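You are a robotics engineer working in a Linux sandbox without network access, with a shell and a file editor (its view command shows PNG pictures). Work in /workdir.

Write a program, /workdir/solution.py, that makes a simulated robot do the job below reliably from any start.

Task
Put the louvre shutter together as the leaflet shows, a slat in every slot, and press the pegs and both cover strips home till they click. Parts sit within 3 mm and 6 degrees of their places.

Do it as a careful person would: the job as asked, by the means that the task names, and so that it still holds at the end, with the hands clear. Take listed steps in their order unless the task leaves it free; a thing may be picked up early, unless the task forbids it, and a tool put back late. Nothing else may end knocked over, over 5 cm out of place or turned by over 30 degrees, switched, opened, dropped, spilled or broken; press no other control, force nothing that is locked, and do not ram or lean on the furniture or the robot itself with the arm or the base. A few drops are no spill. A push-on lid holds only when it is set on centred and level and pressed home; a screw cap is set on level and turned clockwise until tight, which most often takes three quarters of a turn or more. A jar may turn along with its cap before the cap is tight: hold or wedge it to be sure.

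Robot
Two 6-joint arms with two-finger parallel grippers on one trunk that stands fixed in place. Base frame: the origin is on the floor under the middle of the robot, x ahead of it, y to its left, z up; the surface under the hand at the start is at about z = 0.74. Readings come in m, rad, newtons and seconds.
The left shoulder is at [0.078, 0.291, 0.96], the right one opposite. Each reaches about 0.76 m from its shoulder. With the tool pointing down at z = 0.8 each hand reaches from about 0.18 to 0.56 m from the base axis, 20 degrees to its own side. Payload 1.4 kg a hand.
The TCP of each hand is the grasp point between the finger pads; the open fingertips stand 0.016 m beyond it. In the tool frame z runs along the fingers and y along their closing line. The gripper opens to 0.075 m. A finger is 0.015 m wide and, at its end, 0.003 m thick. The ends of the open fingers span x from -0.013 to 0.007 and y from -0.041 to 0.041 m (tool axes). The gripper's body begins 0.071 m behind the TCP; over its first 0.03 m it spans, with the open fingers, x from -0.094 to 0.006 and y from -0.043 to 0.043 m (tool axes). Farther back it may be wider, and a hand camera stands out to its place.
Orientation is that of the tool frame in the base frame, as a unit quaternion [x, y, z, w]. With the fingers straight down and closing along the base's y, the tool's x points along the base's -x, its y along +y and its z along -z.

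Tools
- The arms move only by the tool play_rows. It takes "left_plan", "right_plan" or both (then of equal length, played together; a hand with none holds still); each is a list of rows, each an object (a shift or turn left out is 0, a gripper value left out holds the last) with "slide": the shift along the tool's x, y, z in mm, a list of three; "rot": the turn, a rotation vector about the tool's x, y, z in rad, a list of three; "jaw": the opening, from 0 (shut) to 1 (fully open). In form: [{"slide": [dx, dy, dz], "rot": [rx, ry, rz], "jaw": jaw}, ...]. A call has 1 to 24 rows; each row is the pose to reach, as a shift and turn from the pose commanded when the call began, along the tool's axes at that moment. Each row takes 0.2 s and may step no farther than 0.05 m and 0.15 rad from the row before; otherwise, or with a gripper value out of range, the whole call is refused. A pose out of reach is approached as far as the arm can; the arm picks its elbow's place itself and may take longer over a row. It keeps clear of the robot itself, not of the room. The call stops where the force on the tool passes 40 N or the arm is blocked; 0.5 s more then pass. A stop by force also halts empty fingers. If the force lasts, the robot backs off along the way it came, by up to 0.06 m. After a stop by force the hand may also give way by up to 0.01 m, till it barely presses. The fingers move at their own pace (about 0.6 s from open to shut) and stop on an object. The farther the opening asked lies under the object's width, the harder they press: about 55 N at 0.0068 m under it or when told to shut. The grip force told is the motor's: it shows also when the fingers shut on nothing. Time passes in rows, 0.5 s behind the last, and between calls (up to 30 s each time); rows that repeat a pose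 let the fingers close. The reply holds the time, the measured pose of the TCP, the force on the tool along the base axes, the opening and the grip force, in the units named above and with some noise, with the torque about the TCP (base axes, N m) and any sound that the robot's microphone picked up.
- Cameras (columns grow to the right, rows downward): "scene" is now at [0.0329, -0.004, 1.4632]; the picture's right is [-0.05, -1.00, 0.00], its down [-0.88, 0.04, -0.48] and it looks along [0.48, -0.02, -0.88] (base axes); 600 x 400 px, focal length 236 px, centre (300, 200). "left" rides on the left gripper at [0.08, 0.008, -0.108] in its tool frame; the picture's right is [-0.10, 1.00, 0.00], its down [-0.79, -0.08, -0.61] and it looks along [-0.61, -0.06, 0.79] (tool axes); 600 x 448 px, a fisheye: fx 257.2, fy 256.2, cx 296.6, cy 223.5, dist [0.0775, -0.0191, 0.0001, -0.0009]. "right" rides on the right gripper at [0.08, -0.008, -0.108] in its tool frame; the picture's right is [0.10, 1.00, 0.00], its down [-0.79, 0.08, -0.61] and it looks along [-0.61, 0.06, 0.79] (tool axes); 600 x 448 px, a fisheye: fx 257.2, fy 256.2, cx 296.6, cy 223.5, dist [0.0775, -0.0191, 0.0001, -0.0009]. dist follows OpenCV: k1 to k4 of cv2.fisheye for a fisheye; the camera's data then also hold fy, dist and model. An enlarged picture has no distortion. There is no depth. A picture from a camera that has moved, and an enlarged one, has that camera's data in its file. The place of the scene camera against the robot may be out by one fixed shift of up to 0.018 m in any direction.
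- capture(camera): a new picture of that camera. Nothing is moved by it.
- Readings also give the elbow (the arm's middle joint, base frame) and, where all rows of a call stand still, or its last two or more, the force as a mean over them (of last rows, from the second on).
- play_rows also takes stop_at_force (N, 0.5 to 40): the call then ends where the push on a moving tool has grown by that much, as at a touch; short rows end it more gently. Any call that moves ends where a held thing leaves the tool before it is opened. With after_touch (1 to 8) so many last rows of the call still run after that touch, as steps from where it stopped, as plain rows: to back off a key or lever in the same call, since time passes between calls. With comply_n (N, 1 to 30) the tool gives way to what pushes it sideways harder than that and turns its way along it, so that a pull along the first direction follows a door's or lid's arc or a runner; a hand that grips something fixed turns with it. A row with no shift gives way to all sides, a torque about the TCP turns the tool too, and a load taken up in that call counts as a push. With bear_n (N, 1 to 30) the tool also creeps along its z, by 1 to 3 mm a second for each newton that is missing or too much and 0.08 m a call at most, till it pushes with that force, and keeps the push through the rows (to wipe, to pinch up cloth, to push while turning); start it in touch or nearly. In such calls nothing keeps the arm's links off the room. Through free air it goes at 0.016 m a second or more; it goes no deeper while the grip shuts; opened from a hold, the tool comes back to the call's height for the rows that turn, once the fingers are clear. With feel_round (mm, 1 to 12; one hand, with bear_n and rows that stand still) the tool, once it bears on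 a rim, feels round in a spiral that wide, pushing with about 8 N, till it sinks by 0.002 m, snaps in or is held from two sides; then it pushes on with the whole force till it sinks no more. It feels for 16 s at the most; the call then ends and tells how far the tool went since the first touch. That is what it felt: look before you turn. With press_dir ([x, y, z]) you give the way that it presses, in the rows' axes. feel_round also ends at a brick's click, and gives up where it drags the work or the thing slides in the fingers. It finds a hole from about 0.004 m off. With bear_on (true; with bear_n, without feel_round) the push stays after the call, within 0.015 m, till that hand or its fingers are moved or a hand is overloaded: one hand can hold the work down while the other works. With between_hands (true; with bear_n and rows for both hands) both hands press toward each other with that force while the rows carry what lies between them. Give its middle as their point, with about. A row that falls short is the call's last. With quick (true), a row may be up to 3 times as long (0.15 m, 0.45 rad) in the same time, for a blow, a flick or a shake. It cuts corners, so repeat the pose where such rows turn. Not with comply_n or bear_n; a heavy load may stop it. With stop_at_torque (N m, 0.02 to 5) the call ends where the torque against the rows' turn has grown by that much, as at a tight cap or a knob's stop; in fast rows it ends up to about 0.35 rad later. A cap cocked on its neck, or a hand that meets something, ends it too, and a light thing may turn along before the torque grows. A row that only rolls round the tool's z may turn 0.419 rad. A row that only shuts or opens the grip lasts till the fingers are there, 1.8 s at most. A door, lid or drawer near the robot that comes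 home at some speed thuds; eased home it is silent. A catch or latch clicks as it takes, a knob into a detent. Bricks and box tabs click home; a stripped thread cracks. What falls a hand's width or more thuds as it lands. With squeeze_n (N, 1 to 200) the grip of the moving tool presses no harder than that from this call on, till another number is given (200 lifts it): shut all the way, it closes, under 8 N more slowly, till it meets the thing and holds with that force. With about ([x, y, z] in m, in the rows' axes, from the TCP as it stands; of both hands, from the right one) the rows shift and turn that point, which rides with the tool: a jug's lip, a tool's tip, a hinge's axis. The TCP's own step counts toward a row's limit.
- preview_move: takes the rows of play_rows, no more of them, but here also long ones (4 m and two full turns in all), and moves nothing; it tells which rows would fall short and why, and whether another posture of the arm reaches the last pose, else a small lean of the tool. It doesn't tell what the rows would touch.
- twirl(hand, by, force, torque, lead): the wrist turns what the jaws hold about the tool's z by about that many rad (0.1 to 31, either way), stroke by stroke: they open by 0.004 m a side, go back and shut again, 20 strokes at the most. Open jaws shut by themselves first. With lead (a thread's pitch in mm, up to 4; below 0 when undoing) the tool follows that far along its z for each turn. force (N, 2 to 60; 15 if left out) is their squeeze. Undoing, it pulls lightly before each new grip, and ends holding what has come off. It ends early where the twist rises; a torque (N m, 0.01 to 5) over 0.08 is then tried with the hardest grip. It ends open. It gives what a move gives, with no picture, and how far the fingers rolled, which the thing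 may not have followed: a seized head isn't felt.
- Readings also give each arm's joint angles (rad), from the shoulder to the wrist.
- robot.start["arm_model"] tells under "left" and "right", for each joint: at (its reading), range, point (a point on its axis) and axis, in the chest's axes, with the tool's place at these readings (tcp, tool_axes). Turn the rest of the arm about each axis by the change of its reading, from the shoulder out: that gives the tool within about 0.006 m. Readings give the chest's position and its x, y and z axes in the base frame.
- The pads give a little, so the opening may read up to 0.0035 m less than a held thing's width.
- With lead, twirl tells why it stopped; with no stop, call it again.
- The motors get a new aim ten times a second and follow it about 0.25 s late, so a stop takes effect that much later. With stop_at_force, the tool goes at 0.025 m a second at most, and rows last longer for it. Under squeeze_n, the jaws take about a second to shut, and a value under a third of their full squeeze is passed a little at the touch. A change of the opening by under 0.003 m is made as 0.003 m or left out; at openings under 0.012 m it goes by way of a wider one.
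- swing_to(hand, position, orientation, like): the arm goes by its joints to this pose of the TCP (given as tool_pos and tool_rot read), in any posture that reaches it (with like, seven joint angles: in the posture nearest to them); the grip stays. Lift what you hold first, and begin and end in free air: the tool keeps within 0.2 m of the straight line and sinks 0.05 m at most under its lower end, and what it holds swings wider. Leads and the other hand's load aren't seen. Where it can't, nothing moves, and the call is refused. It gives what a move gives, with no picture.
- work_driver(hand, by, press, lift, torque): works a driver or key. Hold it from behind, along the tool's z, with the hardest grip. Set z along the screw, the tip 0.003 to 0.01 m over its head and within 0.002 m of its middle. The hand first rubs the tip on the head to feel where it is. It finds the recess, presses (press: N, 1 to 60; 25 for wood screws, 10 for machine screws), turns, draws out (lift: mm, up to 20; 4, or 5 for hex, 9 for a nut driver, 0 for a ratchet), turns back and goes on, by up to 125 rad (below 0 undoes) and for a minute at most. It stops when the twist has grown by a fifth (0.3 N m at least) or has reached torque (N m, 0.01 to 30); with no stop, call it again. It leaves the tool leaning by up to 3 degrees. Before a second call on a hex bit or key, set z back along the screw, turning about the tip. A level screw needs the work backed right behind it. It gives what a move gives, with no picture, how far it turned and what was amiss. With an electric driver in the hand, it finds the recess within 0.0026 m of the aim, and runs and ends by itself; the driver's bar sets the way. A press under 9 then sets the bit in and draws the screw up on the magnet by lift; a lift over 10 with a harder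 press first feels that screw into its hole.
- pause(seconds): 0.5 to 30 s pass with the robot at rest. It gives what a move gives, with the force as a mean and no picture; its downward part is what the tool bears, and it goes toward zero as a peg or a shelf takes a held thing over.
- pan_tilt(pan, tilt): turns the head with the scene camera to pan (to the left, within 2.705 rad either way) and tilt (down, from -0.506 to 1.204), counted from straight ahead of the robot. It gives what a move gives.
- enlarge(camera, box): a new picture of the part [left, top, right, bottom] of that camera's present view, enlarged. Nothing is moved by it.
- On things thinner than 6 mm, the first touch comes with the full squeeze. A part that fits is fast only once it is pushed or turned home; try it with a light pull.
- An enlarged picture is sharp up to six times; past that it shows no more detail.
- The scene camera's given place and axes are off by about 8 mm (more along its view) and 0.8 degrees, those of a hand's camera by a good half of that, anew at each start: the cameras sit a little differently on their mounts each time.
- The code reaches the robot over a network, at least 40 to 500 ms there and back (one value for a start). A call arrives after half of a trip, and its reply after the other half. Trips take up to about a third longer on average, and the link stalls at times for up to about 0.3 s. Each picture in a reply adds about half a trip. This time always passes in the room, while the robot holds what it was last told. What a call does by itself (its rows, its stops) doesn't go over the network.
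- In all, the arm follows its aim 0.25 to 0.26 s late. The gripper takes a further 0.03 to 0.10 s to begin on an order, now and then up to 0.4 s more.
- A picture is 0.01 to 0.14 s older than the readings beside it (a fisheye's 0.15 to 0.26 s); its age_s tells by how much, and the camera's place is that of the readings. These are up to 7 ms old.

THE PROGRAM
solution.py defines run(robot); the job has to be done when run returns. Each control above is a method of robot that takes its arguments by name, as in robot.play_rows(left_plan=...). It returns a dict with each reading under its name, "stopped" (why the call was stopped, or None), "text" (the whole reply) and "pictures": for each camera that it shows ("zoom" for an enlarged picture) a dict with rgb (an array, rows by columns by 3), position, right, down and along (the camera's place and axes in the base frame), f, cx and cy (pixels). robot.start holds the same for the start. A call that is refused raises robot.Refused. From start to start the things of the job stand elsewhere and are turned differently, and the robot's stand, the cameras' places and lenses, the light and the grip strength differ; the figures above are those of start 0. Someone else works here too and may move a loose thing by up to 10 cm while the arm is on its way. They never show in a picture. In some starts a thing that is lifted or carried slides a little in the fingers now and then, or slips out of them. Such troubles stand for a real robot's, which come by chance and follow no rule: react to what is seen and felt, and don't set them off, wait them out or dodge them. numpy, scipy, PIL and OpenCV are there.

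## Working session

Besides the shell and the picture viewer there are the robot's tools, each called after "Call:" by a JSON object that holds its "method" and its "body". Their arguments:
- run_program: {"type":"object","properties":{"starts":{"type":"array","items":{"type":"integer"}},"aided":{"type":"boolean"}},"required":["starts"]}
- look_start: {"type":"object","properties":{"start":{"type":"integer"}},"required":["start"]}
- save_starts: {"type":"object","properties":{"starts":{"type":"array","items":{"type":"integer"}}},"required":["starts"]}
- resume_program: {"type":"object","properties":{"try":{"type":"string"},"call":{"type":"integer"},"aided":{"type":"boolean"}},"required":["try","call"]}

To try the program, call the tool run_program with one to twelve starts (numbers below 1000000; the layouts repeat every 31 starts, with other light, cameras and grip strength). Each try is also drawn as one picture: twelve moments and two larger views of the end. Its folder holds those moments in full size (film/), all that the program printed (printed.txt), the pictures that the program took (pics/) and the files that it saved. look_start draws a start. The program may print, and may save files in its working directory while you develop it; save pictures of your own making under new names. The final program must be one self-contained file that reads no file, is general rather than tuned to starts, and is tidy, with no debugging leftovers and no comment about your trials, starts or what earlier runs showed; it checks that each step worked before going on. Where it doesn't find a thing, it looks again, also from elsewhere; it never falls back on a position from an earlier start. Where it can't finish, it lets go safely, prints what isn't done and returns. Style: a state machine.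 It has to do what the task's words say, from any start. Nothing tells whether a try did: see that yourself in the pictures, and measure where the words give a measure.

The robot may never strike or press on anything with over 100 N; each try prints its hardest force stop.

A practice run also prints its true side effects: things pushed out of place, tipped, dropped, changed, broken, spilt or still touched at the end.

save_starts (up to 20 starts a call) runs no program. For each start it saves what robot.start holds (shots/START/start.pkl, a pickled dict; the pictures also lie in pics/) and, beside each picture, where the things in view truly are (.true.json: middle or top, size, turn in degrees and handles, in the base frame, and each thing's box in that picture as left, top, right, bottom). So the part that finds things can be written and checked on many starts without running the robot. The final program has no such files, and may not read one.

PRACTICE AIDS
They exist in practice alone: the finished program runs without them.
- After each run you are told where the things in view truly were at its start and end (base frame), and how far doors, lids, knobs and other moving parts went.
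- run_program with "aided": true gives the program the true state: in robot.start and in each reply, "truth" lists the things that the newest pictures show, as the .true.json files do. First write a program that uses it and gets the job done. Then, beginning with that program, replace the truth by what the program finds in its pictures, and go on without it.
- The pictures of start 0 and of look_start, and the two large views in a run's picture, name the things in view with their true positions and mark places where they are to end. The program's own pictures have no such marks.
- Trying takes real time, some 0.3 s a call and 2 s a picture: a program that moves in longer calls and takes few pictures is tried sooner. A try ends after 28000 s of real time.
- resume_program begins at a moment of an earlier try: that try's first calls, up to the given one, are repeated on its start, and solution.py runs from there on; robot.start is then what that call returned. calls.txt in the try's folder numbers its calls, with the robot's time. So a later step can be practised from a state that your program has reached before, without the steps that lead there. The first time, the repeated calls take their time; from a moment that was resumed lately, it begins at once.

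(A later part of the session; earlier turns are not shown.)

```bash
cd /workdir && cat src/c_vision.py src/d_search.py
```

```text
# ---------------------------------------------------------------- the belief

class Belief:
    """A joint Gaussian over the errors of all its members (arms, cameras, parts)."""

    def __init__(self):
        self.cov, self.members = np.zeros((0, 0)), []

    def enrol(self, member, sigma):
        member.at = slice(len(self.cov), len(self.cov) + len(sigma))
        self.cov = np.pad(self.cov, (0, len(sigma)))
        self.members.append(member)
        self.widen(member.at, sigma)

    def widen(self, at, sigma, keep=1.0):
        """Keeps a share of what is known of some errors and adds new doubt to them."""
        keep = np.broadcast_to(keep, len(sigma))
        self.cov[at] *= keep[:, None]
        self.cov[:, at] *= keep
        self.cov[at, at] += np.diag(np.square(sigma))

    def loosen(self, moves):
        """Allows for bodies having moved together, each by a shift and turn in its parent's axes."""
        mode = np.zeros(len(self.cov))
        for body, move in moves.items():
            mode[body.at] = (np.reshape(move, (2, 3)) @ body.T[:3, :3]).ravel()
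        self.cov += np.outer(mode, mode)

    def update(self, H, residual):
        """A Kalman update with measurements of unit variance."""
        gain = np.linalg.solve(H @ self.cov @ H.T + np.eye(len(H)), H @ self.cov).T
        error = gain @ residual
        self.cov = self.cov - gain @ H @ self.cov
        self.cov = (self.cov + self.cov.T) / 2
        for member in self.members:
            member.correct(error[member.at])


class Body:
    """Something rigid, with an uncertain pose on its parent (None: the room)."""

    def __init__(self, belief, T, sigma, parent=None, shape=None, name=''):
        self.belief, self.T, self.parent, self.shape, self.name = belief, T.copy(), parent, shape, name
        belief.enrol(self, sigma)

    def world(self):
        return self.T if self.parent is None else self.parent.world() @ self.T

    def jacobian(self):
        J = np.zeros((6, len(self.belief.cov))) if self.parent is None else self.parent.jacobian()
        J[:, self.at] += adjoint(self.world())
        return J

    def correct(self, error):
        self.T = self.T @ from_twist(error)

    def put(self, parent, T, sigma):
        self.parent, self.T = parent, T.copy()
        self.belief.widen(self.at, sigma, 0.0)

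    def doubt(self, sigma, pivot=np.eye(4)):
        """Allows for its having moved along and about the axes of a pose on it."""
        self.belief.cov[self.at, self.at] += adjoint(pivot) * np.square(sigma) @ adjoint(pivot).T


def on_plane(distance, angle):
    """The doubt about something that lies flat."""
    return np.array([distance, distance, 0.1 * MM, 0.001, 0.001, angle])


SHOVED = on_plane(3 * MM, 0.02)


class ArmModel:
    """Where a tool truly is, given the joint readings.

    The errors are the arm's seat, joint offsets, sag under gravity and slack that changes as it moves.
    """
    SEAT, OFFSET, SAG, SLACK = (slice(6 * i, 6 * i + 6) for i in range(4))
    SLACK_SIGMA = np.array([1.3, 1.0, 1.0, 2.5, 2.2, 2.5]) * MM

    def __init__(self, belief, side, q):
        self.belief, self.side, self.error = belief, side, np.zeros(24)
        self.error[self.SAG] = np.array([0, 0.7, 1.5, 3.5, 0.5, 0]) * MM
        sigma = np.r_[15, 15, 10, 12, 12, 15, 15, 15, 20, 35, 25, 25, 0, 0.6, 1, 3, 3, 0] * MM
        belief.enrol(self, np.r_[sigma, self.SLACK_SIGMA])
        self.q = q
        self.read(q)

    def read(self, q):
        keep = np.exp(-np.abs(q - self.q) / np.array([0.04, 0.2, 0.2, 0.15, 0.1, 0.1]))
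        self.error[self.SLACK] *= keep
        self.belief.widen(slice(self.at.stop - 6, self.at.stop), self.SLACK_SIGMA * np.sqrt(1 - keep ** 2), keep)
        self.q, self.load = q, gravity_torques(self.side, chain(self.side, q))
        self.correct(0.0)

    def seat(self):
        return shift(*arm_base(self.side)) @ from_twist(self.error[self.SEAT]) @ shift(*-arm_base(self.side))

    def bias(self, load):
        return self.error[self.OFFSET] + self.error[self.SAG] * load + self.error[self.SLACK]

    def correct(self, error):
        self.error += error
        self.links = self.seat() @ np.array(chain(self.side, self.q + self.bias(self.load)))

    def world(self):
        return self.links[-1]

    def jacobian(self):
        J, joints = np.zeros((6, len(self.belief.cov))), joint_twists(self.side, self.links)
        J[:, self.at] = np.c_[adjoint(shift(*arm_base(self.side))), joints, joints * self.load, joints]
        return J

    def pose_at(self, q):
        return self.seat() @ forward(self.side, q + self.bias(self.load))

    def rough_joints(self, T):
        """The readings that go with true tool poses (..., 4, 4), with the sag as it is now."""
        return inverse(self.side, inv(self.seat()) @ T) - self.bias(self.load)

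    def joints_for(self, T):
        q = inverse(self.side, inv(self.seat()) @ T)
        if np.isnan(q).any():
            raise Setback('a pose is out of reach')
        return q - self.bias(gravity_torques(self.side, chain(self.side, q - self.bias(self.load))))


# ---------------------------------------------------------------- pictures

def camera_pose(picture):
    U, _, V = np.linalg.svd(np.c_[picture['right'], picture['down'], picture['along']])
    return pose(U @ V, picture['position'])


def sample(image, pixels):
    pixels = np.asarray(pixels, np.float32)
    return cv2.remap(image, pixels[..., 0], pixels[..., 1], cv2.INTER_LINEAR, borderMode=cv2.BORDER_REPLICATE)


class View:
    """A picture and the camera that took it."""

    def __init__(self, picture, camera):
        self.camera, self.rgb = camera, np.float32(picture['rgb'])
        self.size = np.array(self.rgb.shape[1::-1])
        self.focal = np.array([picture['f'], picture.get('fy', picture['f'])])
        self.centre = np.array([picture['cx'], picture['cy']]) - 0.5
        self.dist = picture['dist'] if picture.get('model') == 'fisheye' else None
        self.level = max(np.percentile(self.rgb[::4, ::4, 1], 70), 40) / 120

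    def lens(self, points):
        """Pixels of points given in the camera's axes."""
        if self.dist is None:
            return self.centre + self.focal * points[..., :2] / np.maximum(points[..., 2:], MM)
        radius = norm(points[..., :2])
        angle = np.arctan2(radius, points[..., 2])
        bent = angle * np.polyval(np.r_[self.dist[::-1], 1], angle ** 2)
        return self.centre + self.focal * points[..., :2] * (bent / np.maximum(radius, 1e-9))[..., None]

    def project(self, points):
        return self.lens(apply(inv(self.camera.world()), points))

    def shows(self, pixels, margin=4):
        inside = ((pixels > margin) & (pixels < self.size - 1 - margin)).all(-1)
        return inside if self.dist is None else inside & (norm(pixels - self.centre) < 1.08 * self.focal[0])

    def channel(self, colour, blur):
        return cv2.GaussianBlur(self.rgb @ colour / np.float32(self.level), (0, 0), blur)


def first_hit(eye, rays, shape, T, grow=0.0):
    """How far rays go till they enter a shape; infinite where they miss it."""
    eye, rays = apply(inv(T), eye), rays @ T[:3, :3]
    nearest = np.full(len(rays), np.inf)
    for planes in shape.pieces:
        slope = rays @ planes[:, :3].T
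        reach = (grow - planes[:, 3] - planes[:, :3] @ eye) / np.where(np.abs(slope) < 1e-9, 1e-9, slope)
        enter = np.where(slope <= -1e-9, reach, -np.inf).max(1)
        leave = np.where(slope > -1e-9, reach, np.inf).min(1)
        nearest = np.where((enter < leave) & (enter > 0), np.minimum(nearest, enter), nearest)
    return nearest


class Fit:
    """The pose of a body that lays its edges on those of a picture."""
    FLOOR = np.array([0.15, 0.15, 0.15, 1.5, 1.5, 1.5]) * MM
    CONTRAST = 6.0

    def __init__(self, view, body, others):
        self.view, self.body = view, body
        self.start = inv(view.camera.world()) @ body.world()
        self.H = adjoint(inv(body.world())) @ (body.jacobian() - view.camera.jacobian())
        self.cov = self.H @ body.belief.cov @ self.H.T + np.diag(self.FLOOR ** 2) / 100
        self.others = [(shape, inv(body.world()) @ T, grow, alike) for shape, T, grow, alike in others]
        self.image = view.channel(body.shape.colour, 0.6)
        self.offset, self.info, self.score, self.count = np.zeros(6), np.zeros((6, 6)), 0.0, 0
        self.edges = self.visible_edges(self.offset)

    def visible_edges(self, offset):
        shape, T = self.body.shape, self.start @ from_twist(offset)
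        eye, up = inv(T)[:3, 3], self.body.world()[2, :3]
        place, _, _, face, beyond = shape.edges.transpose(1, 0, 2)
        rays = unit(place - eye)
        outline = (rays * beyond).sum(1) > -0.02
        lit = ((face - beyond) @ up > 0.6) & (self.body.name not in ('peg', 'strip'))
        seen = apply(T, place)
        edges = shape.edges[((rays * face).sum(1) < -0.02) & (outline | lit) & (seen[:, 2] > 0)
                            & self.view.shows(self.view.lens(seen))]
        place, tangent, inward = edges[:, :3].transpose(1, 0, 2)
        rays, distance = unit(place - eye), norm(place - eye)
        outward = unit(np.cross(rays, tangent))
        outward *= -np.sign((outward * inward).sum(1))[:, None]
        past = unit(rays + outward * 2 / self.view.focal[0])
        keep = first_hit(eye, rays, shape, np.eye(4)) > distance - 2 * MM
        own = first_hit(eye, past, shape, np.eye(4)) + 8 * MM
        for other, U, grow, alike in self.others:
            keep &= first_hit(eye, rays, other, U, grow) > distance + grow
            if alike:
                keep &= first_hit(eye, past, other, U) >= own
        return edges[keep]

    def project(self, offset):
        """Pixels of the edge points, their normals toward the face, and their change with the offset."""
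        T = self.start @ from_twist(offset)
        place, tangent, inward = self.edges[:, :3].transpose(1, 0, 2)
        pixels = self.view.lens(apply(T, place))
        G = np.stack([self.view.lens(apply(T, place + 1e-5 * e)) - pixels for e in np.eye(3)], -1) / 1e-5
        normals = unit(np.einsum('nij,nj->ni', G, tangent)) @ [[0, 1], [-1, 0]]
        normals *= np.sign(np.einsum('ni,nij,nj->n', normals, G, inward))[:, None]
        return pixels, normals, np.concatenate([G, np.cross(place[:, None], G)], -1)

    def guesses(self, count=3):
        """Likely offsets, from scoring many draws on ever sharper pictures."""
        pixels, normals, J = (a[::len(self.edges) // 150 + 1] for a in self.project(np.zeros(6)))
        values, vectors = np.linalg.eigh(self.cov)
        root = vectors * np.sqrt(np.maximum(values, 0))
        moves = (J @ root).reshape(-1, 6)
        values, vectors = np.linalg.eigh(moves.T @ moves / len(pixels))
        root, moves, spread = root @ vectors, moves @ vectors, np.sqrt(np.maximum(values, 1e-9))
        if spread.max() < 1.2:
            return [np.zeros(6)]
        random = np.random.default_rng(0)
        best, jitter = np.zeros((1, 6)), np.full(6, 1.4)
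        for blur in np.geomspace(max(spread.max() / 5, 1.5), 1.2, 4):
            image = self.view.channel(self.body.shape.colour, blur)
            slopes = np.dstack(np.gradient(image)[::-1]) * np.float32(blur * 2.5 / 25)
            draws = np.vstack([best, best[np.arange(2500) % len(best)] + random.normal(size=(2500, 6)) * jitter])
            seen = sample(slopes, pixels + (draws @ moves.T).reshape(len(draws), -1, 2))
            merit = np.tanh((seen * normals).sum(-1)).mean(1) - 0.004 * (draws ** 2).sum(1)
            draws, best = draws[np.argsort(-merit)[:600]], []
            while len(draws) and len(best) < 12:
                best.append(draws[0])
                draws = draws[norm((draws - draws[0]) * spread) > 1.5 * blur]
            best, jitter = np.array(best), np.minimum(0.8 * blur / spread, 0.8)
        return list(best[:count] @ root.T)

    def measure(self, pixels, normals, reach):
        """How far along the normals the picture's edges lie, and how strong they are."""
        steps = np.arange(-reach - 1.5, reach + 1.51, 0.5)
        line = pixels[:, None] + steps[:, None] * normals[:, None]
        along = normals[:, None] @ [[0, 1], [-1, 0]]
        profile = sum(sample(self.image, line + k * along) for k in (-1, 0, 1)) / 3
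        slope, steps, rows = profile[:, 4:] - profile[:, :-4], steps[2:-2], np.arange(len(pixels))
        peak = (slope[:, 1:-1] >= slope[:, :-2]) & (slope[:, 1:-1] > slope[:, 2:])
        j = 1 + np.argmax(peak * slope[:, 1:-1] * np.exp(-0.5 * (steps[1:-1] / reach) ** 2), 1)
        a, b, c = slope[rows, j - 1], slope[rows, j], slope[rows, j + 1]
        where = steps[j] + 0.25 * np.clip((a - c) / np.minimum(a - 2 * b + c, -1e-6), -2, 2)
        return where, np.where(peak[rows, j - 1] & (b > self.CONTRAST), b, 0.0)

    def refine(self, offset):
        """Fits the offset, along with how much too fat the picture shows the body."""
        prior, fat = np.linalg.inv(self.cov), 0.0
        self.edges = self.visible_edges(offset)
        if len(self.edges) < 8:
            return 0.0, offset, np.zeros((6, 6)), np.zeros(6), self.edges
        coarse = max(1.0, 0.3 * MM * self.view.focal[0] / norm(self.start[:3, 3]))
        for reach in np.array([4, 3, 2, 2]) * coarse:
            pixels, normals, J = self.project(offset)
            J = np.einsum('ni,nij->nj', normals, J)
            where, strength = self.measure(pixels, normals, reach)
            target = where + J @ offset
            for _ in range(3):
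                miss = target - J @ offset - fat
                weight = np.minimum(strength / 20, 1) / (1 + (2.5 * miss / reach) ** 2) ** 2 * (3 / reach) ** 2
                share = weight / (weight.sum() + 4 / coarse ** 2)
                spare = (J - share @ J).T * weight
                info, pull = spare @ J, spare @ target
                offset = np.linalg.solve(info + prior, pull)
                fat = np.clip(share @ (target - J @ offset), -coarse, coarse)
        agree = (strength > 0) * np.exp(-0.5 * ((target - J @ offset - fat / 2) / (0.8 * coarse)) ** 2)
        return agree.mean() - 0.002 * offset @ prior @ offset, offset, info, pull, self.edges

    def solve(self):
        if len(self.edges) >= 8:
            results = [self.refine(guess) for guess in self.guesses()]
            self.score, self.offset, self.info, self.pull, self.edges = max(results, key=lambda r: r[0])
            self.count = len(self.edges)
        return self

    def accept(self):
        """Tells the belief what was seen, allowing for small errors that all edge points share."""
        soften = np.linalg.inv(np.eye(6) + self.info * self.FLOOR ** 2)
        info, pull = soften @ self.info, soften @ self.pull
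        values, vectors = np.linalg.eigh((info + info.T) / 2)
        root, vectors = np.sqrt(values[values > 1]), vectors[:, values > 1]
        self.body.belief.update((vectors * root).T @ self.H, vectors.T @ pull / root)


# ---------------------------------------------------------------- finding things on the bench

CELL = 2 * MM
GRID_ORIGIN, GRID_SIZE = np.array([0.1, -0.7]), (420, 650)
GRID = GRID_ORIGIN + CELL * np.dstack(np.meshgrid(*map(np.arange, GRID_SIZE)))


def top_view(views, z):
    """The pictures laid on the level plane at height z; columns run along x and rows along y."""
    points = np.dstack([GRID, np.full(GRID.shape[:2], z)])
    image, best = np.zeros(points.shape, np.float32), np.zeros(GRID.shape[:2])
    for view in views:
        pixels = view.project(points)
        merit = np.minimum(pixels, view.size - 1 - pixels).min(-1) * view.focal[0] ** 2
        image[merit > best] = sample(view.rgb, pixels)[merit > best]
        best = np.maximum(best, merit)
    return image / np.float32(views[0].level)


def cells(points):
    """Rows and columns of the grid under points."""
    index = np.clip(np.nan_to_num((points[..., :2] - GRID_ORIGIN) / CELL + 0.5), 0, np.array(GRID_SIZE) - 1).astype(int)
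    return index[..., 1], index[..., 0]


def outline(points):
    """The convex outline of points, as a polygon on the grid."""
    return cv2.convexHull(np.int32(np.round((points[:, :2] - GRID_ORIGIN) / CELL)))


def disc(radius):
    size = 2 * round(radius / CELL) + 1
    return cv2.getStructuringElement(cv2.MORPH_ELLIPSE, (size, size))


def woodiness(image):
    """Above 0 for wood, below 0 for the green that covers most of a top view's middle."""
    tint = (image[..., 0] - image[..., 1]) / (image[..., 0] + image[..., 1] + 20)
    middle = (np.abs(GRID - (0.5, -0.12)) < (0.13, 0.25)).all(-1)
    return tint - np.percentile(tint[middle], 30) - 0.055


def find_bars(image, colour, length, width, count, row=(0,)):
    """The best places (merit, x, y, yaw) in a top view for a wooden rectangle, or for a row of them side by side."""
    side = int(np.hypot(*GRID_SIZE))
    value, wood = image @ np.float32(colour), np.clip(woodiness(image) * 30, -1, 1)
    layers = np.dstack([cv2.Sobel(value, -1, 1, 0) / 80, cv2.Sobel(value, -1, 0, 1) / 80, wood])
    long, wide = round(length / CELL), max(1, round(width / CELL))
    found = []
    for yaw in np.linspace(0, np.pi, round(0.6 * long) + 10, endpoint=False):
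        back = np.c_[rot((0, 0, yaw))[:2, :2], np.zeros(2)]
        back[:, 2] = np.array(GRID_SIZE) / 2 - back[:, :2] @ (side / 2, side / 2)
        turned = cv2.warpAffine(cv2.transform(layers, rot((0, 0, -yaw))), back, (side, side),
                                flags=cv2.INTER_LINEAR | cv2.WARP_INVERSE_MAP)
        along, across, wood = cv2.split(np.clip(turned, -1, 1))
        along, across = cv2.blur(along, (1, wide)), cv2.blur(across, (long, 1))
        merit = 3 * cv2.blur(wood, (long, wide)) - 3
        for sign in (1, -1):
            merit += np.roll(cv2.dilate(sign * across, np.ones((3, 1))), sign * wide // 2, 0)
            merit += 0.7 * np.roll(cv2.dilate(sign * along, np.ones((1, 5))), sign * long // 2, 1)
        merit = cv2.GaussianBlur(sum(np.roll(merit, -round(y / CELL), 0) for y in row) / len(row) / 3.4, (0, 0), 0.8)
        for v, u in np.argwhere((merit > 0.4) & (merit >= cv2.dilate(merit, np.ones((9, 9))))):
            found.append((merit[v, u], *(GRID_ORIGIN + CELL * (back @ (u, v, 1))), yaw))
    found, best = np.array(sorted(found, reverse=True)).reshape(-1, 4), []
    while len(found) and len(best) < count:
        best.append(found[0])
        local = (found[:, 1:3] - found[0, 1:3]) @ rot((0, 0, found[0, 3]))[:2, :2]
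        found = found[(np.abs(local[:, 0]) > length / 2) | (np.abs(local[:, 1]) > max(0.8 * width, 18 * MM))]
    return best


class Bench:
    """A map of the bench without the kit: its free top, and what stands on it or beside it."""
    WALL_GAP = 25 * MM

    def __init__(self, views, known):
        image = cv2.GaussianBlur(top_view(views, TABLE), (0, 0), 0.8)
        green = np.uint8((woodiness(image) < 0) & (image[..., 1] > 1.15 * image[..., 2]))
        green = cv2.morphologyEx(cv2.morphologyEx(green, cv2.MORPH_CLOSE, disc(4 * MM)), cv2.MORPH_OPEN, disc(4 * MM))
        x, y = GRID[..., 0], GRID[..., 1]
        rows = np.abs(y[:, 0] + 0.05) < 0.3
        self.front = np.percentile(np.where(green, x, 9).min(1)[rows], 30)
        columns = (x[0] > self.front + 0.02) & (x[0] < 0.9)
        self.left_edge = np.percentile(np.where(green, y, -9).max(0)[columns], 75)
        eye, hidden = views[0].camera.world()[:3, 3], np.zeros_like(green)
        for points in known:
            cv2.fillConvexPoly(hidden, outline(eye + (points - eye) * ((TABLE - eye[2]) / (points - eye)[:, 2:])), 1)
        on_top = (x > self.front) & (y < self.left_edge)
        other = np.uint8(on_top & ((green | cv2.dilate(hidden, disc(6 * MM))) == 0))
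        other = cv2.morphologyEx(other, cv2.MORPH_OPEN, disc(6 * MM))
        tall = cv2.dilate(cv2.morphologyEx(other, cv2.MORPH_OPEN, disc(0.05)), disc(0.03)) & other
        tall = (tall > 0) & (x > 0.55) | (y > self.left_edge + self.WALL_GAP)
        self.to_low, self.to_tall, self.room = (CELL * cv2.distanceTransform(np.uint8(~taken), cv2.DIST_L2, 5)
                                                for taken in (other > 0, tall, (other > 0) | ~on_top))
```

```bash
cd /workdir && cat src/e_hand.py src/f_cell.py
```

```text
# ---------------------------------------------------------------- the hands

def tool_down(yaw, position, pitch=0.0):
    """Fingers down, the camera toward the robot at yaw 0; a pitch above 0 lifts the camera."""
    return flat(*position, yaw) @ DOWN @ turn(y=pitch)


class Hand:
    """An arm with its gripper and camera; it takes true poses and works against its joints' friction."""
    FINGERS, PALM, LINKS = {s: finger_shape(s) for s in (-1, 1)}, palm_shape(), link_shapes()
    FRICTION = np.array([4.9, 7.5, 2.6, 3.5, 4.0, 3.1]) * MM
    FLEX = np.array([0.216, 0.054, 0.012, 0.025, 0.127, 0.07])
    BACKLASH = np.array([2.1, 0, 0, 0, 0, 0]) * MM
    MOST_YIELD = 0.18

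    def __init__(self, cell, name):
        self.cell, self.name, self.side = cell, name, SIDE[name]
        start = cell.robot.start
        self.aim = self.motors = self.motors_of(start)
        self.arm = ArmModel(cell.belief, self.side, self.aim)
        self.mount = inv(forward(self.side, self.aim)) @ camera_pose(start['pictures'][name])
        self.camera = Body(cell.belief, self.mount, np.array([5, 5, 5, 8, 8, 8]) * MM, self.arm)
        self.view = View(start['pictures'][name], self.camera)
        self.lag, self.drag, self.backlash = np.zeros((3, 6))
        self.calibrated = self.adrift = False
        self.held = self.way_out = None
        self.rest = inverse(self.side, tool_down(0, (0.19, 0.3 * self.side, 1.0), -0.15))
        self.rest[0] = 0.0 if name == 'left' else -1.0
        self.read(start)

    def motors_of(self, reply):
        """The joint readings, refined by the finer reading of the tool's place."""
        q = np.delete(reply[self.name + '_joint angles'], 2)
        links = chain(self.side, q)
        J = joint_twists(self.side, links, links[-1][:3, 3])[:3]
        return q + J.T @ np.linalg.solve(J @ J.T + 0.01 * np.eye(3), reply[self.name + '_tool_pos'] - links[-1][:3, 3])

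    def sense(self, motors):
        """The links stay behind their motors by backlash, and by flex under the motors' torque."""
        self.backlash = np.clip(self.backlash + 0.8 * (motors - self.motors), -self.BACKLASH, self.BACKLASH)
        self.motors = motors
        self.arm.read(motors - self.FLEX * (self.aim - motors) - self.backlash)

    def read(self, reply):
        self.sense(self.motors_of(reply))
        self.width, self.force = reply[self.name + '_grip_width'], np.array(reply[self.name + '_force'])

    def tool(self):
        return self.arm.world()

    def span(self):
        """How thick the held part is between the pads."""
        return 2 * self.held.shape.half[np.abs(self.held.T[1, :3]).argmax()]

    def holds(self):
        return -3.5 * MM < self.width - self.span() < 2 * MM

    def doubt_grip(self, sigma):
        """Allows for the held part having moved between the pads."""
        self.held.doubt(sigma, squared(inv(self.held.T) @ shift(z=8 * MM)))

    def solids(self):
        """Shapes and poses of everything on this arm that can hide something."""
        T, pad = self.tool(), (self.span() if self.held else self.width) / 2
        return ([(shape, T @ shift(y=s * pad)) for s, shape in self.FINGERS.items()]
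                + [(self.PALM, T)] + [(shape, self.arm.links[i]) for i, shape in self.LINKS.items()])

    def spheres(self, T, q, opening):
        """Centres (N, spheres, 3) and radii of spheres round the hand and the arm, for N poses."""
        local = SPHERES[:, :3] + np.multiply.outer(np.broadcast_to(opening, len(T)), np.outer(SPHERES[:, 4], EY) / 2)
        hand = local @ T[:, :3, :3].transpose(0, 2, 1) + T[:, None, :3, 3]
        q = q + self.arm.bias(self.arm.load)
        out = np.stack([np.cos(q[:, 0]), -self.side * np.sin(q[:, 0]), 0 * q[:, 0]], -1)
        upper, fore = (out * np.sin(a)[:, None] + EZ * np.cos(a)[:, None]
                       for a in (q[:, 1], q[:, 1] + q[:, 2] - FOREARM_BEND))
        elbow = arm_base(self.side) + 0.02 * out + UPPER_ARM * upper
        arm = np.stack([elbow - 0.09 * upper] + [elbow + FOREARM * fore * k / 3 for k in range(4)], 1)
        return np.concatenate([hand, apply(self.arm.seat(), arm)], 1), np.r_[SPHERES[:, 3], [0.062] * 5]

    def bulk(self, T=None):
        """Centres and radii of spheres that the other arm has to keep out of, now or at another pose."""
        T = self.tool() if T is None else T
        centres, radii = self.spheres(T[None], self.arm.rough_joints(T[None]), self.width)
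        load = apply(T @ self.held.T, self.held.shape.hull()) if self.held else np.zeros((0, 3))
        return np.vstack([centres[0], load]), np.r_[radii + self.cell.arms_apart, [15 * MM] * len(load)]

    def would_see(self, T, points):
        """The share of some points that the camera has in view, above the gripper, at tool poses (..., 4, 4)."""
        cameras = T @ self.mount
        pixels = self.view.lens((points - cameras[..., None, :3, 3]) @ cameras[..., :3, :3])
        return (self.view.shows(pixels, 30) & (pixels[..., 1] < 0.68 * self.view.size[1])).mean(-1)

    def play(self, aims, jaw=None, step=35 * MM, hold=1, **options):
        """Runs the motors' aim through joint angles; tells whether it got through unstopped."""
        path = []
        for a, b in zip([self.aim] + list(aims), aims):
            for count in itertools.count(1):
                part = [a + (b - a) * i / count for i in range(count + 1)]
                poses = [forward(self.side, q) for q in part]
                moves = np.array([twist(A, B) for A, B in zip(poses, poses[1:])])
                if norm(moves[:, :3]).max() <= step and norm(moves[:, 3:]).max() <= min(0.14, 8 * step):
                    break
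            path += part[1:]
        jaw_row = 2 * len(path) // 3
        path += path[-1:] * hold
        for first in range(0, len(path), 24):
            part, origin = path[first:first + 24], forward(self.side, self.aim)
            moves = [twist(origin, forward(self.side, q)) for q in part]
            rows = [{'slide': (d[:3] / MM).tolist(), 'rot': d[3:].tolist()} for d in moves]
            if jaw is not None and first <= jaw_row < first + 24:
                rows[jaw_row - first]['jaw'] = float(np.clip(jaw / OPENING, 0, 1))
            reply = self.cell.call('play_rows', **{self.name + '_plan': rows}, **options)
            ended = bool(reply['stopped']) or 'out of reach' in reply['text']
            self.aim = self.aim_shown(reply) if ended else part[-1]
            self.adrift |= ended
            for hand in self.cell.hands:
                hand.read(reply)
            if ended:
                return False
        return True

    def aim_shown(self, reply):
        """Where the motors aim after a call that ended early, by their readings and the force they bear."""
        motors, force = self.motors_of(reply), np.array(reply[self.name + '_force'])
        return motors + self.lag + (self.give(-force) if norm(force) > 4 else self.give(self.weight() * EZ))

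    def weight(self):
        return self.held.weight if self.held else 0.0

    def give(self, force):
        """How far the soft joints yield to a force on the tool."""
        return force @ joint_twists(self.side, self.arm.links, self.tool()[:3, 3])[:3] / STIFFNESS * (1 + self.FLEX)

    def drive(self, goals, force=0 * EZ, **how):
        """Goes through joint readings, aiming ahead for friction and load, and beyond for a push."""
        if self.adrift and norm(self.force) < 4:
            self.aim = self.arm.q + self.lag + self.give(self.weight() * EZ) + self.FRICTION * self.drag
            self.adrift = False
        give, aims = self.give(force + self.weight() * EZ), []
        give *= self.MOST_YIELD / max(np.abs(give).max(), self.MOST_YIELD)
        for goal, last in zip(goals, [self.arm.q] + goals):
            self.drag = np.clip(self.drag + (goal - last) / 0.001, -1, 1)
            aims.append(goal + self.lag + give + self.FRICTION * self.drag)
        return self.play(aims, **how)

    def go(self, goals, learn=0.85, **how):
        """Goes through joint readings in the open, and learns how far the joints stay behind there."""
        if not self.drive(goals, **how):
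            raise Setback(f'the {self.name} hand was stopped on its way')
        behind = (goals[-1] - self.arm.q) * (np.abs(self.drag) > 0.9)
        self.lag = np.clip(self.lag + learn * behind, -0.05, 0.05)
        self.adrift |= learn > 0 and np.abs(behind).max() > 0.06

    def straight(self, poses, pace):
        """Joint readings along straight lines through some poses."""
        goals = []
        for A, B in zip([self.tool()] + list(poses), poses):
            d = twist(A, B)
            count = int(np.ceil(max(norm(d[:3]) / pace, norm(d[3:]) / 0.1, 1)))
            goals += [self.arm.joints_for(between(A, B, (i + 1) / count)) for i in range(count)]
        return goals

    def line(self, *poses, pace=10 * MM, learn=0.5, **how):
        self.go(self.straight(poses, pace), learn, step=pace + 6 * MM, **how)

    def push(self, T, force):
        """Aims so far beyond a pose that the soft joints push with that force when held there."""
        return self.drive([self.arm.joints_for(T)], force, step=8 * MM)

    def relax(self):
        """Takes the push off."""
        self.drag = np.zeros(6)
        self.drive([self.arm.q], step=15 * MM)

    def grip(self, opening):
        return self.play([self.aim], jaw=opening, hold=2)


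# ---------------------------------------------------------------- the robot and what it sees

PALE = {'stile', 'rail', 'slat', 'strip'}


class Part(Body):
    """A part of the kit or a stand; `seat` is its place in the shutter once it has been put there."""

    def __init__(self, belief, name, shape, grasps=None):
        super().__init__(belief, np.eye(4), np.zeros(6), None, shape, name)
        self.grasps, self.found, self.seat, self.origin = grasps, False, None, None
        self.weight, self.bulky = 8 * shape.half.prod() * 5000, shape.half.min() > 10 * MM

    def known(self):
        return self.found and self.bearer().found

    def bearer(self):
        """The part on the bench or in a hand that this one rides on, or else itself."""
        return self.parent.bearer() if isinstance(self.parent, Part) else self

    def place(self, parent, T, sigma):
        """Sets its pose in the room, and lets it ride on a parent from now on."""
        self.put(parent, T if parent is None else inv(parent.world()) @ T, sigma)

    def shoved(self, sigma):
        """Allows for its having moved along and about the room's axes."""
        self.doubt(sigma, pose(self.world()[:3, :3].T))


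class Seat:
    """A place in the shutter: a pose on a host stile, the way in, and how far the part goes along it."""

    def __init__(self, name, host, local, way, depth, mouths=()):
        self.name, self.host, self.local, self.way, self.depth = name, host, local, np.array(way), depth * MM
        self.mouths, self.part, self.turn = np.array(mouths), None, np.eye(4)
        self.done, self.snaps, self.presses, self.mends = False, 0, 0, 0

    def fill(self, part):
        self.part, part.seat = part, self

    def vacate(self):
        self.part.seat = self.part = None
        self.done, self.snaps, self.presses, self.mends = False, 0, 0, 0

    def direction(self):
        return self.host.world()[:3, :3] @ self.way

    def outside(self, distance):
        """The shift, in the seat's own axes, of a part that still has that far to go."""
        return shift(*-distance * self.way @ self.local[:3, :3])


class Kit:
    """The parts, the stands that they come in, and the seats in the order of the leaflet.

    `drawn` tells how far the slat rack has been drawn toward the robot.
    """
    IN_HOLDER, IN_RACK, ON_TRESTLE = np.array([(0.4, 0.4, 0.3, 15, 15, 0), (1.5, 0.5, 0.2, 20, 2, 8),
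                                               (1.5, 1.5, 1, 2, 2, 10)]) * MM
    PLAY = {'rail': np.array([0.4, 0.5, 0, 0, 0, 7]) * MM, 'stile': np.array([0, 1, 0, 0, 0, 6]) * MM}

    def __init__(self, belief):
        def parts(count, name, shape, grasps, *details):
            grasps = grasps(shape, *details)
            return [Part(belief, name, shape, grasps) for _ in range(count)]

        places = (0, -30, 30, -60, 60, -90, 90, -120, 120)
        self.stiles = [parts(1, 'stile', stile_shape(side), bar_grasps, places, False)[0] for side in (1, -1)]
        self.rails = parts(2, 'rail', rail_shape(), bar_grasps, (0, -20, 20, -40, 40), True)
        self.pegs = parts(4, 'peg', peg_shape(), peg_grasps)
        self.slats = parts(9, 'slat', slat_shape(), slat_grasps)
        self.strips = parts(2, 'strip', strip_shape(), strip_grasps)
        self.holder = parts(1, 'peg holder', stand_shape((68, 20, 11), solid=True), bar_grasps, (0,), False)[0]
        self.rack = Part(belief, 'slat rack', stand_shape((52, 160, 12)))
        self.trestle = Part(belief, 'strip rack', stand_shape((56, 46, 8)))
        self.stock(self.holder, self.pegs, (32, 0, 0), 14.5, self.IN_HOLDER)
        self.stock(self.rack, self.slats, (0, 33, 0), 16, self.IN_RACK)
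        self.stock(self.trestle, self.strips, (0, 57, 0), 13, self.ON_TRESTLE)
        self.bars, self.drawn = self.stiles + self.rails, 0.0
        self.pieces = self.bars + self.pegs + self.slats + self.strips
        self.parts = self.pieces + [self.holder, self.rack, self.trestle]
        first, second = self.stiles
        across, slant = turn(z=np.pi / 2), turn(y=SLOT_SLANT)
        self.seats = [Seat('stile', first, np.eye(4), -EZ, 0)]
        ends = (RAIL_X, -RAIL_X)
        self.seats += [Seat('rail', first, shift(x, -STILE_Y) @ across, EY, 26, [(x, 0, 0)]) for x in ends]
        self.seats += [Seat('stile', first, shift(y=-2 * STILE_Y), EY, 26, [(x, -2 * STILE_Y, 0) for x in ends])]
        self.seats += [Seat('peg', stile, shift(x, side * (PEG_Y - STILE_Y), 8 * MM), -EZ, 28.5)
                       for x in ends for stile, side in ((first, 1), (second, -1))]
        self.seats += [Seat('slat', first, shift(x, -STILE_Y, 16 * MM) @ slant @ shift(z=-19.33 * MM) @ across,
                            -slant[:3, 2], 38) for x in SLOT_X]
        self.seats += [Seat('strip', stile, shift(0, side * (PIN_Y - STILE_Y), 21 * MM), -EZ, 10)
                       for stile, side in ((first, 1), (second, -1))]
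        self.frame_seats, self.peg_seats, self.slat_seats = self.seats[:4], self.seats[4:8], self.seats[8:17]

    @staticmethod
    def stock(stand, parts, pitch, height, sigma):
        """Sets parts in a row on their stand; pitch and height are in mm."""
        for k, part in enumerate(parts):
            place = np.array(pitch) * (k - (len(parts) - 1) / 2) + height * EZ
            part.put(stand, shift(*place * MM), sigma)
            part.found, part.origin = True, (stand, part.T)

    def carried_by(self, parent):
        return [part for part in self.parts if part.parent is parent]

    def lose(self, part):
        """Notes that a part has to be searched for; the frame's bars are only ever lost together."""
        if part.seat and part not in self.bars:
            part.seat.vacate()
        if not part.seat:
            part.place(None, part.world(), on_plane(4 * MM, 0.03))
            part.found = False

    def shove(self, share=1.0):
        """Allows for a push having moved the frame, set it askew, or opened joints that have no pegs yet."""
        first, second = self.stiles
        first.doubt(share * SHOVED)
        riders = [part for part in self.carried_by(first) if part.name not in ('peg', 'strip')]
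        for part in riders:
            if part.name in self.PLAY and not all(seat.snaps for seat in self.peg_seats):
                part.doubt(share * self.PLAY[part.name])
        if second in riders:
            moves = {part: (PEG_Y, 0, 0, 0, 0, 1) for part in riders} | {second: (2 * PEG_Y, 0, 0, 0, 0, 0)}
            first.belief.loosen({part: 0.012 * share * np.array(move) for part, move in moves.items()})

    def racking(self):
        """How far the second stile is shifted along the first."""
        return twist(self.stiles[0].world(), self.stiles[1].world())[0]

    def planned(self, seat):
        """A seat's pose on the first stile, in a true frame."""
        return seat.local if seat.host is self.stiles[0] else self.seats[3].local @ seat.local

    def seat_pose(self, seat, square=True):
        """Where a part belongs, given the frame as it truly lies; the second stile may follow askew rails."""
        T = seat.host.world() @ seat.local
        if seat is self.frame_seats[3] and not square:
            tips = [apply(inv(T) @ rail.world(), [(s * 86 * MM, 0, 0) for s in (-1, 1)]) for rail in self.rails]
            return T @ shift(np.mean([ends[ends[:, 1].argmin(), 0] for ends in tips]))
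        if seat in self.slat_seats:
            other = self.stiles[1].world() @ shift(y=2 * STILE_Y) @ seat.local
            return pose(rot((0, 0, self.racking() / (2 * STILE_Y))) @ T[:3, :3], (T + other)[:3, 3] / 2)
        return T

    def to_go(self, seat, part):
        """How far the hindmost end of a part still has to go into a seat."""
        span = {'stile': RAIL_X, 'slat': 60 * MM, 'strip': PIN_X}.get(part.name, 0)
        ends = apply(part.world(), [(s * span, 0, 0) for s in (-1, 1)])
        return ((self.seat_pose(seat)[:3, 3] - ends) @ seat.direction()).max()

    def skew(self, seat, part):
        """How far a bar in a seat is turned on the bench from where it belongs."""
        return abs(twist(self.seat_pose(seat) @ seat.turn, part.world())[5])

    def suiting(self, seat):
        if seat.name == 'stile':
            return [self.stiles[seat is not self.seats[0]]]
        return [part for part in self.parts if part.name == seat.name]

    def layout(self, *without):
        return {part: part.world() for part in self.parts if part.known() and part not in without}


class Cell:
    """The link to the robot, with the belief about its arms, its cameras and the parts."""

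    def __init__(self, robot):
        self.robot, self.belief, self.snaps, self.arms_apart = robot, Belief(), 0, 38 * MM
        self.left, self.right = self.hands = [Hand(self, name) for name in SIDE]
        self.kit = Kit(self.belief)
        self.head = self.overview = None

    def other(self, hand):
        return self.left if hand is self.right else self.right

    def call(self, control, **arguments):
        reply = getattr(self.robot, control)(**arguments)
        self.snaps += len(re.findall('snap|click', str(reply.get('heard'))))
        if 'meet the other arm' in reply['text']:
            self.arms_apart = min(self.arms_apart + 12 * MM, 65 * MM)
        return reply

    def picture(self, camera, box=None):
        if box is None:
            return self.robot.capture(camera=camera)['pictures'][camera]
        return self.robot.enlarge(camera=camera, box=[int(v) for v in box])['pictures']['zoom']

    def hand_view(self, hand, points=None):
        """The whole picture of a hand's camera, or one enlarged round some points."""
        box = None
        if points is not None:
            pixels = hand.view.project(points)
            span = np.clip(np.ptp(pixels, axis=0).max(), 120, 320)
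            low = np.clip((pixels.min(0) + pixels.max(0) - span) / 2, 0, hand.view.size - span)
            box = np.r_[low, low + span]
        picture = self.picture(hand.name, box)
        q = inverse(hand.side, camera_pose(picture) @ inv(hand.mount))
        if np.abs(q - hand.motors).max() < 0.02:
            hand.sense(q)
        return View(picture, hand.camera)

    def scene_view(self, points=None):
        """The whole scene picture, or one enlarged round some points."""
        if points is None:
            picture = self.picture('scene')
            if self.head is None:
                mount = Body(self.belief, flat(*picture['position'], 0), np.array([0, 0, 12, 14, 14, 0]) * MM)
                self.head = Body(self.belief, inv(mount.T) @ camera_pose(picture), np.zeros(6), mount)
            self.overview = View(picture, self.head)
            return self.overview
        pixels, size = self.overview.project(points), self.overview.size
        span = size * np.clip((np.ptp(pixels, axis=0) / size).max(), 1 / 6, 1)
        low = np.clip((pixels.min(0) + pixels.max(0) - span) / 2, 0, size - span)
        return View(self.picture('scene', np.r_[low, low + span]), self.head)

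    def fit(self, view, body):
        """Fits a body to a picture, leaving out edges that are hidden or lie before wood of the same shade."""
        others = [(part.shape, T, -0.3 * MM, {'slat'} != {body.name, part.name} <= PALE)
                  for part, T in self.kit.layout(body).items()]
        for hand in self.hands:
            margin = 6 * MM if view.camera is not hand.camera else 0.2 * MM if body is hand.held else 0.7 * MM
            others += [(shape, T, margin, False) for shape, T in hand.solids()]
        return Fit(view, body, others).solve()

    def fit_wider(self, view, fit, add_doubt):
        """Tries a poor fit again with more doubt, which is kept only if it explains the picture far better."""
        cov = self.belief.cov.copy()
        add_doubt()
        wider = self.fit(view, fit.body)
        SEEN.append(f'wider{fit.score:.2f}>{wider.score:.2f}')  #dbg
        if wider.score > max(fit.score + 0.15, 0.7):
            return wider
        self.belief.cov = cov
        return fit

    def see(self, view, body, least=None):
        """Looks for a part near where it is believed to be; tells whether it is there, or None if that is unclear."""
        fit, least = self.fit(view, body), least or (0.45 if body.name == 'slat' else 0.55)
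        if fit.count >= 30 and fit.score < 0.6 and body.bearer().parent is None:
            fit = self.fit_wider(view, fit, lambda: body.bearer().shoved(SHOVED))
        SEEN.append(f'{body.name}:{fit.score:.2f}/{fit.count}/{norm(fit.offset[:3]) * 1e3:.1f}')  #dbg
        if fit.score >= least:
            fit.accept()
        return fit.score >= least or (None if fit.count < 30 or fit.score > 0.3 else False)

    def find_fingers(self, hand):
        """Finds how the hand's camera sits, from the outline of the open fingers."""
        jaws = Body(self.belief, np.eye(4), np.zeros(6), hand.arm, open_jaws_shape())
        fit = Fit(self.hand_view(hand, apply(hand.tool(), 1.15 * jaws.shape.edges[:, 0])), jaws, []).solve()
        if fit.score > 0.4:
            fit.accept()
        return fit.score > 0.4
```

```bash
cd /workdir && cat src/g_survey.py; cat src/h_plan.py | head -150
```

```text
# ---------------------------------------------------------------- the survey with the scene camera

BAR_Z = TABLE + 16 * MM
ROUGH = on_plane(4 * MM, 0.03)


class Survey:
    """Confirms the parts that are known and searches the bench for the others."""

    def __init__(self, cell):
        self.cell, self.kit = cell, cell.kit
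        overview = cell.scene_view()
        self.tiles = [cell.scene_view([(x, y, BAR_Z) for x in (0.2, 0.86) for y in span])
                      for span in ((-0.1, 0.52), (-0.64, -0.02))]
        self.views = self.tiles + [overview]
        self.confirm()
        self.find_stiles()
        self.find_rails()
        self.find_holder()
        self.find_row(self.kit.rack, (0, 1, 0))
        self.find_row(self.kit.trestle, LIGHT_ON_DARK)
        self.bench = Bench(self.views, [apply(T, block(part.shape.half)) for part, T in self.kit.layout().items()])

    def view_of(self, part):
        points = apply(part.world(), block(part.shape.half))
        return max(self.tiles, key=lambda view: view.shows(view.project(points)).mean())

    def close_view(self, part):
        return self.cell.scene_view(apply(part.world(), block(part.shape.half + 15 * MM)))

    def see(self, part, least=0.5):
        """Looks for a part, or for a stand by the parts in it."""
        if part.shape.pieces:
            return self.cell.see(self.view_of(part), part, least)
        parts = self.kit.carried_by(part)
        if parts and np.mean([self.cell.fit(self.view_of(p), p).score for p in parts[::3] + parts[-1:]]) < least - 0.05:
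            return False
        for p in parts:
            self.cell.see(self.view_of(p), p, least - 0.1)
        return True

    def confirm(self):
        for part in self.kit.carried_by(None):
            if part.found:
                part.shoved(on_plane(2 * MM, 0.01))
                part.found = self.see(part)

    def rectangles(self, z, colour, half, count, **more):
        """Poses of likely tops of things at height z that are not part of a bar that is known."""
        known = [(T, part.shape.half) for part, T in self.kit.layout().items() if part in self.kit.bars]
        found = find_bars(top_view(self.views, z), colour, 2 * half[0], 2 * half[1], count, **more)
        return [flat(x, y, z, yaw) for _, x, y, yaw in found
                if all(box_distance(np.array([x, y, BAR_Z]), *box) > 0 for box in known)]

    def best_of(self, part, poses, least):
        """Puts a part at the pose that fits the picture best."""
        fits = []
        for T in poses:
            part.place(None, T, ROUGH)
            fits.append((self.cell.fit(self.view_of(part), part).score, T))
            if fits[-1][0] > 0.85:
                break
        score, T = max(fits, key=lambda fit: fit[0], default=(0, part.world()))
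        part.place(None, T, ROUGH)
        part.found = score > least and self.see(part, least)
        return part.found

    def end_notch(self, view, T, side):
        """How much more the top is marked at the last slot's notch than at the other end."""
        patch = np.array([(x, -side * y, 16) for x in np.linspace(-3, 3, 5) for y in (12, 14, 16)]) * MM
        marks = []
        for x in (SLOT_X[-1], -SLOT_X[-1]):
            notch, face = (sample(view.rgb[..., 1], view.project(apply(T, patch + (x, side * y, 0)))[None])
                           for y in (0, 20 * MM))
            marks.append(np.abs(notch / np.median(face) - 1).mean())
        return marks[0] - marks[1]

    def find_stiles(self):
        """The two stiles are mirror images; they differ in the end at which the last slot comes out."""
        missing = [stile for stile in self.kit.stiles if not stile.found]
        for T in self.rectangles(BAR_Z + 16 * MM, LIGHT_ON_DARK, missing[0].shape.half, 5) if missing else ():
            probe, side = missing[0], 1 if missing[0] is self.kit.stiles[0] else -1
            fits = []
            for flip in (np.eye(4), HALF_TURN):
                probe.place(None, T @ shift(z=-16 * MM) @ flip, ROUGH)
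                fits.append((self.cell.fit(self.view_of(probe), probe).score, probe.world()))
            if self.best_of(probe, [max(fits, key=lambda fit: fit[0])[1]], 0.55):
                view = self.close_view(probe)
                self.cell.see(view, probe)
                if self.end_notch(view, probe.world(), side) < 0:
                    probe.found = False
                    if len(missing) == 1 or not self.best_of(missing[1], [probe.world() @ HALF_TURN], 0.55):
                        continue
                missing = [stile for stile in missing if not stile.found]
            if not missing:
                break

    def find_rails(self):
        missing = [rail for rail in self.kit.rails if not rail.found]
        poses = self.rectangles(BAR_Z + 16 * MM, LIGHT_ON_DARK, (0.06, 0.018), 14) if missing else []
        for rail in missing:
            if self.best_of(rail, [T @ shift(z=-16 * MM) for T in poses], 0.6):
                poses = [T for T in poses if norm((T - rail.world())[:2, 3]) > 30 * MM]

    def find_holder(self):
        """The holder is told from other blocks by the pegs that stand in it."""
        holder, pegs = self.kit.holder, self.kit.carried_by(self.kit.holder)
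        if holder.found:
            return
        poses = self.rectangles(TABLE + 22 * MM, holder.shape.colour, holder.shape.half, 12)
        for T, flip in itertools.product(poses, (np.eye(4), HALF_TURN)[:1 + (0 < len(pegs) < 4)]):
            holder.place(None, T @ shift(z=-11 * MM) @ flip, ROUGH)
            holder.found = True
            if self.cell.fit(self.view_of(holder), holder).score > 0.45:
                view = self.close_view(holder)
                if self.cell.see(view, holder) and self.standing(view, pegs):
                    return
            holder.found = False

    def standing(self, view, pegs):
        return not pegs or np.mean([self.cell.fit(view, peg).score for peg in pegs]) > 0.4

    def find_row(self, stand, colour):
        """Finds a rack by the parts that lie side by side in it."""
        parts = self.kit.carried_by(stand)
        if stand.found or not parts:
            return
        offsets, half = np.array([part.T[1, 3] for part in parts]), parts[0].shape.half
        top = parts[0].T[2, 3] + half[2]
        for side in (1, -1):
            for T in self.rectangles(TABLE + stand.shape.half[2] + top, colour, half, 3, row=side * offsets):
                stand.place(None, T @ shift(z=-top) @ turn(z=np.pi * (side < 0)), on_plane(2.5 * MM, 0.015))
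                stand.found = True
                stand.found = self.see(stand)
                if stand.found:
                    return


# ---------------------------------------------------------------- planning

TRUNK = [(shift(0.03, 0, 0.818), np.array([0.14, 0.38, 0.048]))] + [
    (shift(0.06, 0.3 * side, 0.9), np.array([0.065, 0.065, 0.05])) for side in (-1, 1)]
LOW_THINGS = TABLE + 50 * MM
FRAME_BOX = shift(y=-STILE_Y - 15 * MM), np.array([160, 118, 16]) * MM
UNFINISHED = 100
SHUT, ALL_ROUND = 0.0, np.arange(16) * np.pi / 8


def lattice(xs, ys, yaws):
    return np.array([flat(x, y, BAR_Z, yaw) for x, y, yaw in itertools.product(xs, ys, yaws)])


def spread(poses, points):
    """Points (P, 3) placed by many poses (N, 4, 4)."""
    return points @ poses[:, :3, :3].transpose(0, 2, 1) + poses[:, None, :3, 3]


def raised(q, rise, fold=0.0):
    """Joint angles with the upper arm swung back, the elbow folded, and the tool's lean kept."""
    higher = q + rise * np.array([0, -1, fold, 1 - fold, 0, 0])
    return np.clip(higher, np.minimum(q, JOINT_MIN + 0.08), np.maximum(q, JOINT_MAX - 0.08))


# A hand takes a part with a grasp, and uses a skill to bring it to a target pose, which may be that of a seat.
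Move = collections.namedtuple('Move', 'cost skill hand part grasp target seat', defaults=[None])


def dearer(move, cost):
    return move._replace(cost=move.cost + cost)


def cheapest(moves):
    return min((move for move in moves if move and np.isfinite(move.cost)), key=lambda move: move.cost, default=None)


class Planner:
    """Rates poses by the room that the joints and the hand have there, and chooses moves by that.

    A layout maps parts to their poses. The margin is room that is asked for beyond the usual.
    """

    def __init__(self, cell, bench):
        self.cell, self.kit, self.bench, self.margin = cell, cell.kit, bench, 0.0
        self.buffers = lattice(np.arange(bench.front + 0.02, 0.62, 0.025), np.arange(-0.5, 0.2, 0.025),
                               np.arange(24) * np.pi / 12)

    def leniently(self, plan, *arguments, margins=(0, -4 * MM, -8 * MM)):
        """What a planning method finds with the widest of some margins."""
        for self.margin in margins:
            found = plan(*arguments)
            if found:
                break
        print('MARGIN', mm(self.margin), bool(found)) if self.margin != margins[0] else None  #dbg
        self.margin = 0.0
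        return found

    def gaps(self, points, layout, avoid=None):
        """How far points are from everything on and round the bench, and from some spheres."""
        at, z = cells(points), points[..., 2]
        gap = np.minimum(np.hypot(self.bench.to_low[at], np.maximum(z - LOW_THINGS, 0)), self.bench.to_tall[at])
        gap = np.minimum(gap, z - TABLE)
        for T, half in TRUNK + [(T, part.shape.half) for part, T in layout.items()]:
            gap = np.minimum(gap, box_distance(points, T, half))
        if avoid is not None:
            gap = np.minimum(gap, (norm(points[..., None, :] - avoid[0]) - avoid[1]).min(-1))
        return gap

    def clearance(self, hand, T, q, opening, layout, touched=(), avoid=None):
        """The least gap round an arm at N poses; its fingers may be at the touched parts."""
        centres, radii = hand.spheres(T, q, opening)
        body = radii > 2 * MM
        gap = self.gaps(centres, {part: U for part, U in layout.items() if part not in touched}, avoid)
        gap -= radii + self.margin * body
        for part in set(touched) & set(layout):
            gap[:, body] = np.minimum(gap[:, body], box_distance(centres[:, body], layout[part], part.shape.half)
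                                      - radii[body] + 4 * MM)
        return gap.min(-1)

    def route(self, hand, goal):
        """The lowest way through joint angles to a goal that keeps clear of everything."""
        start, layout, part = hand.arm.q, self.kit.layout(hand.held), hand.held
        avoid, best = self.cell.other(hand).bulk(), []
        for rise, fold in ((0, 0), (0.15, 0), (0.3, 0.3), (0.5, 0.6), (0.7, 1.2)):
            stops = [raised(start, rise, fold), raised(goal, rise, fold), goal][0 if rise else 2:]
            q = np.vstack([np.linspace(a, b, 12) for a, b in zip([start] + stops, stops)])
            T = np.array([hand.arm.pose_at(angles) for angles in q])
            gap = self.clearance(hand, T, q, hand.width, layout, avoid=avoid)
            if part:
                gap = np.minimum(gap, self.gaps(spread(T @ part.T, part.shape.hull()), layout, avoid).min(-1))
            ends = np.minimum(norm(T[:, :3, 3] - T[0, :3, 3]) / 5 + min(gap[0], 0),
                              norm(T[:, :3, 3] - T[-1, :3, 3]) / 5 + min(gap[-1], 0))
            best.append(((gap - np.minimum(ends, 22 * MM)).min(), stops))
            if best[-1][0] >= 0:
                break
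        print('route', np.round([b[0] for b in best], 3)) if best[-1][0] < 0 else None  #dbg
        return max(best, key=lambda route: route[0])[1]

    def rate(self, hand, T, away, least, layout=None, opening=SHUT, **more):
        """The cost of tool poses (..., 4, 4), each with a second pose that the tool also has to reach."""
        q, least = hand.arm.rough_joints(T), least + 4 * self.margin
        room = np.minimum(leeway(q), leeway(hand.arm.rough_joints(away)) + 0.03)
        cost = np.where(room > least, 0.15 / np.maximum(room, least), np.inf)
        fine = np.isfinite(cost)
        if layout is not None and fine.any():
            gap = self.clearance(hand, T[fine], q[fine], np.broadcast_to(opening, fine.shape)[fine], layout, **more)
            cost[fine] += np.where(gap > 0, 3 * MM / (np.abs(gap) + 2 * MM), np.inf)
        return cost

    def taking(self, hand, part, T, layout=None):
        """Costs (..., turns, grasps) of taking a part at poses (..., 4, 4)."""
        grasps = part.grasps
        tools = T[..., None, None, :, :] @ grasps.turns[:, None] @ grasps.taken
        return grasps.cost + self.rate(hand, tools, shift(z=30 * MM) @ tools, 0.1, layout, grasps.opening,
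                                       touched=[part])

    def placing(self, hand, part, T, seat=None, layout=None, held=None):
        """Costs (..., turns, grasps) of bringing a part to poses (..., 4, 4) on the bench or in a seat."""
        grasps, free = part.grasps, seat is None or not seat.depth
        held = grasps.held if held is None else held
        tools = T[..., None, None, :, :] @ grasps.turns[:, None] @ held
        away = shift(z=30 * MM) @ T if free else T @ seat.outside(seat.depth + 10 * MM)
        away = away[..., None, None, :, :] @ grasps.turns[:, None] @ held
        touched = [] if part.bulky else [p for p in layout or () if p.seat]
        cost = self.rate(hand, tools, away, 0.11 if free else 0.13, layout, 2 * part.shape.half[1] + 12 * MM,
                         touched=touched)
        if seat in self.kit.frame_seats[1:3]:
            ready = seat.local @ seat.outside(seat.depth) @ grasps.turns[:, None] @ held
            cost += 1.5 * (1 - hand.would_see(ready, seat.mouths))
        return cost

    def transfer(self, part, layout, target, seat=None):
        """The best move of a part to a pose, if there is one."""
        rest, moves = {p: T for p, T in layout.items() if p is not part}, []
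        if part in self.kit.bars and self.crowding(part, target, seat, rest):
            return None
        for hand in self.cell.hands:
            first = self.taking(hand, part, layout[part], layout)
            if np.isinf(first).all():
                continue
            last = self.placing(hand, part, target, seat, rest)
            costs = first + last.min(0)
            grasp, end = part.grasps.pick(costs), part.grasps.turns[last[:, costs.min(0).argmin()].argmin()]
            move = Move(costs.min(), 'insert' if seat and seat.depth else 'lay', hand, part, grasp, target @ end, seat)
            if seat in self.kit.frame_seats[1:] and np.isfinite(move.cost):
                bulks = [hand.bulk(target @ seat.outside(out) @ end @ grasp.held) for out in (0, seat.depth)]
                move = dearer(move, min(self.bracing(self.cell.other(hand), seat, rest, bulks)[0], 4) - 1)
```

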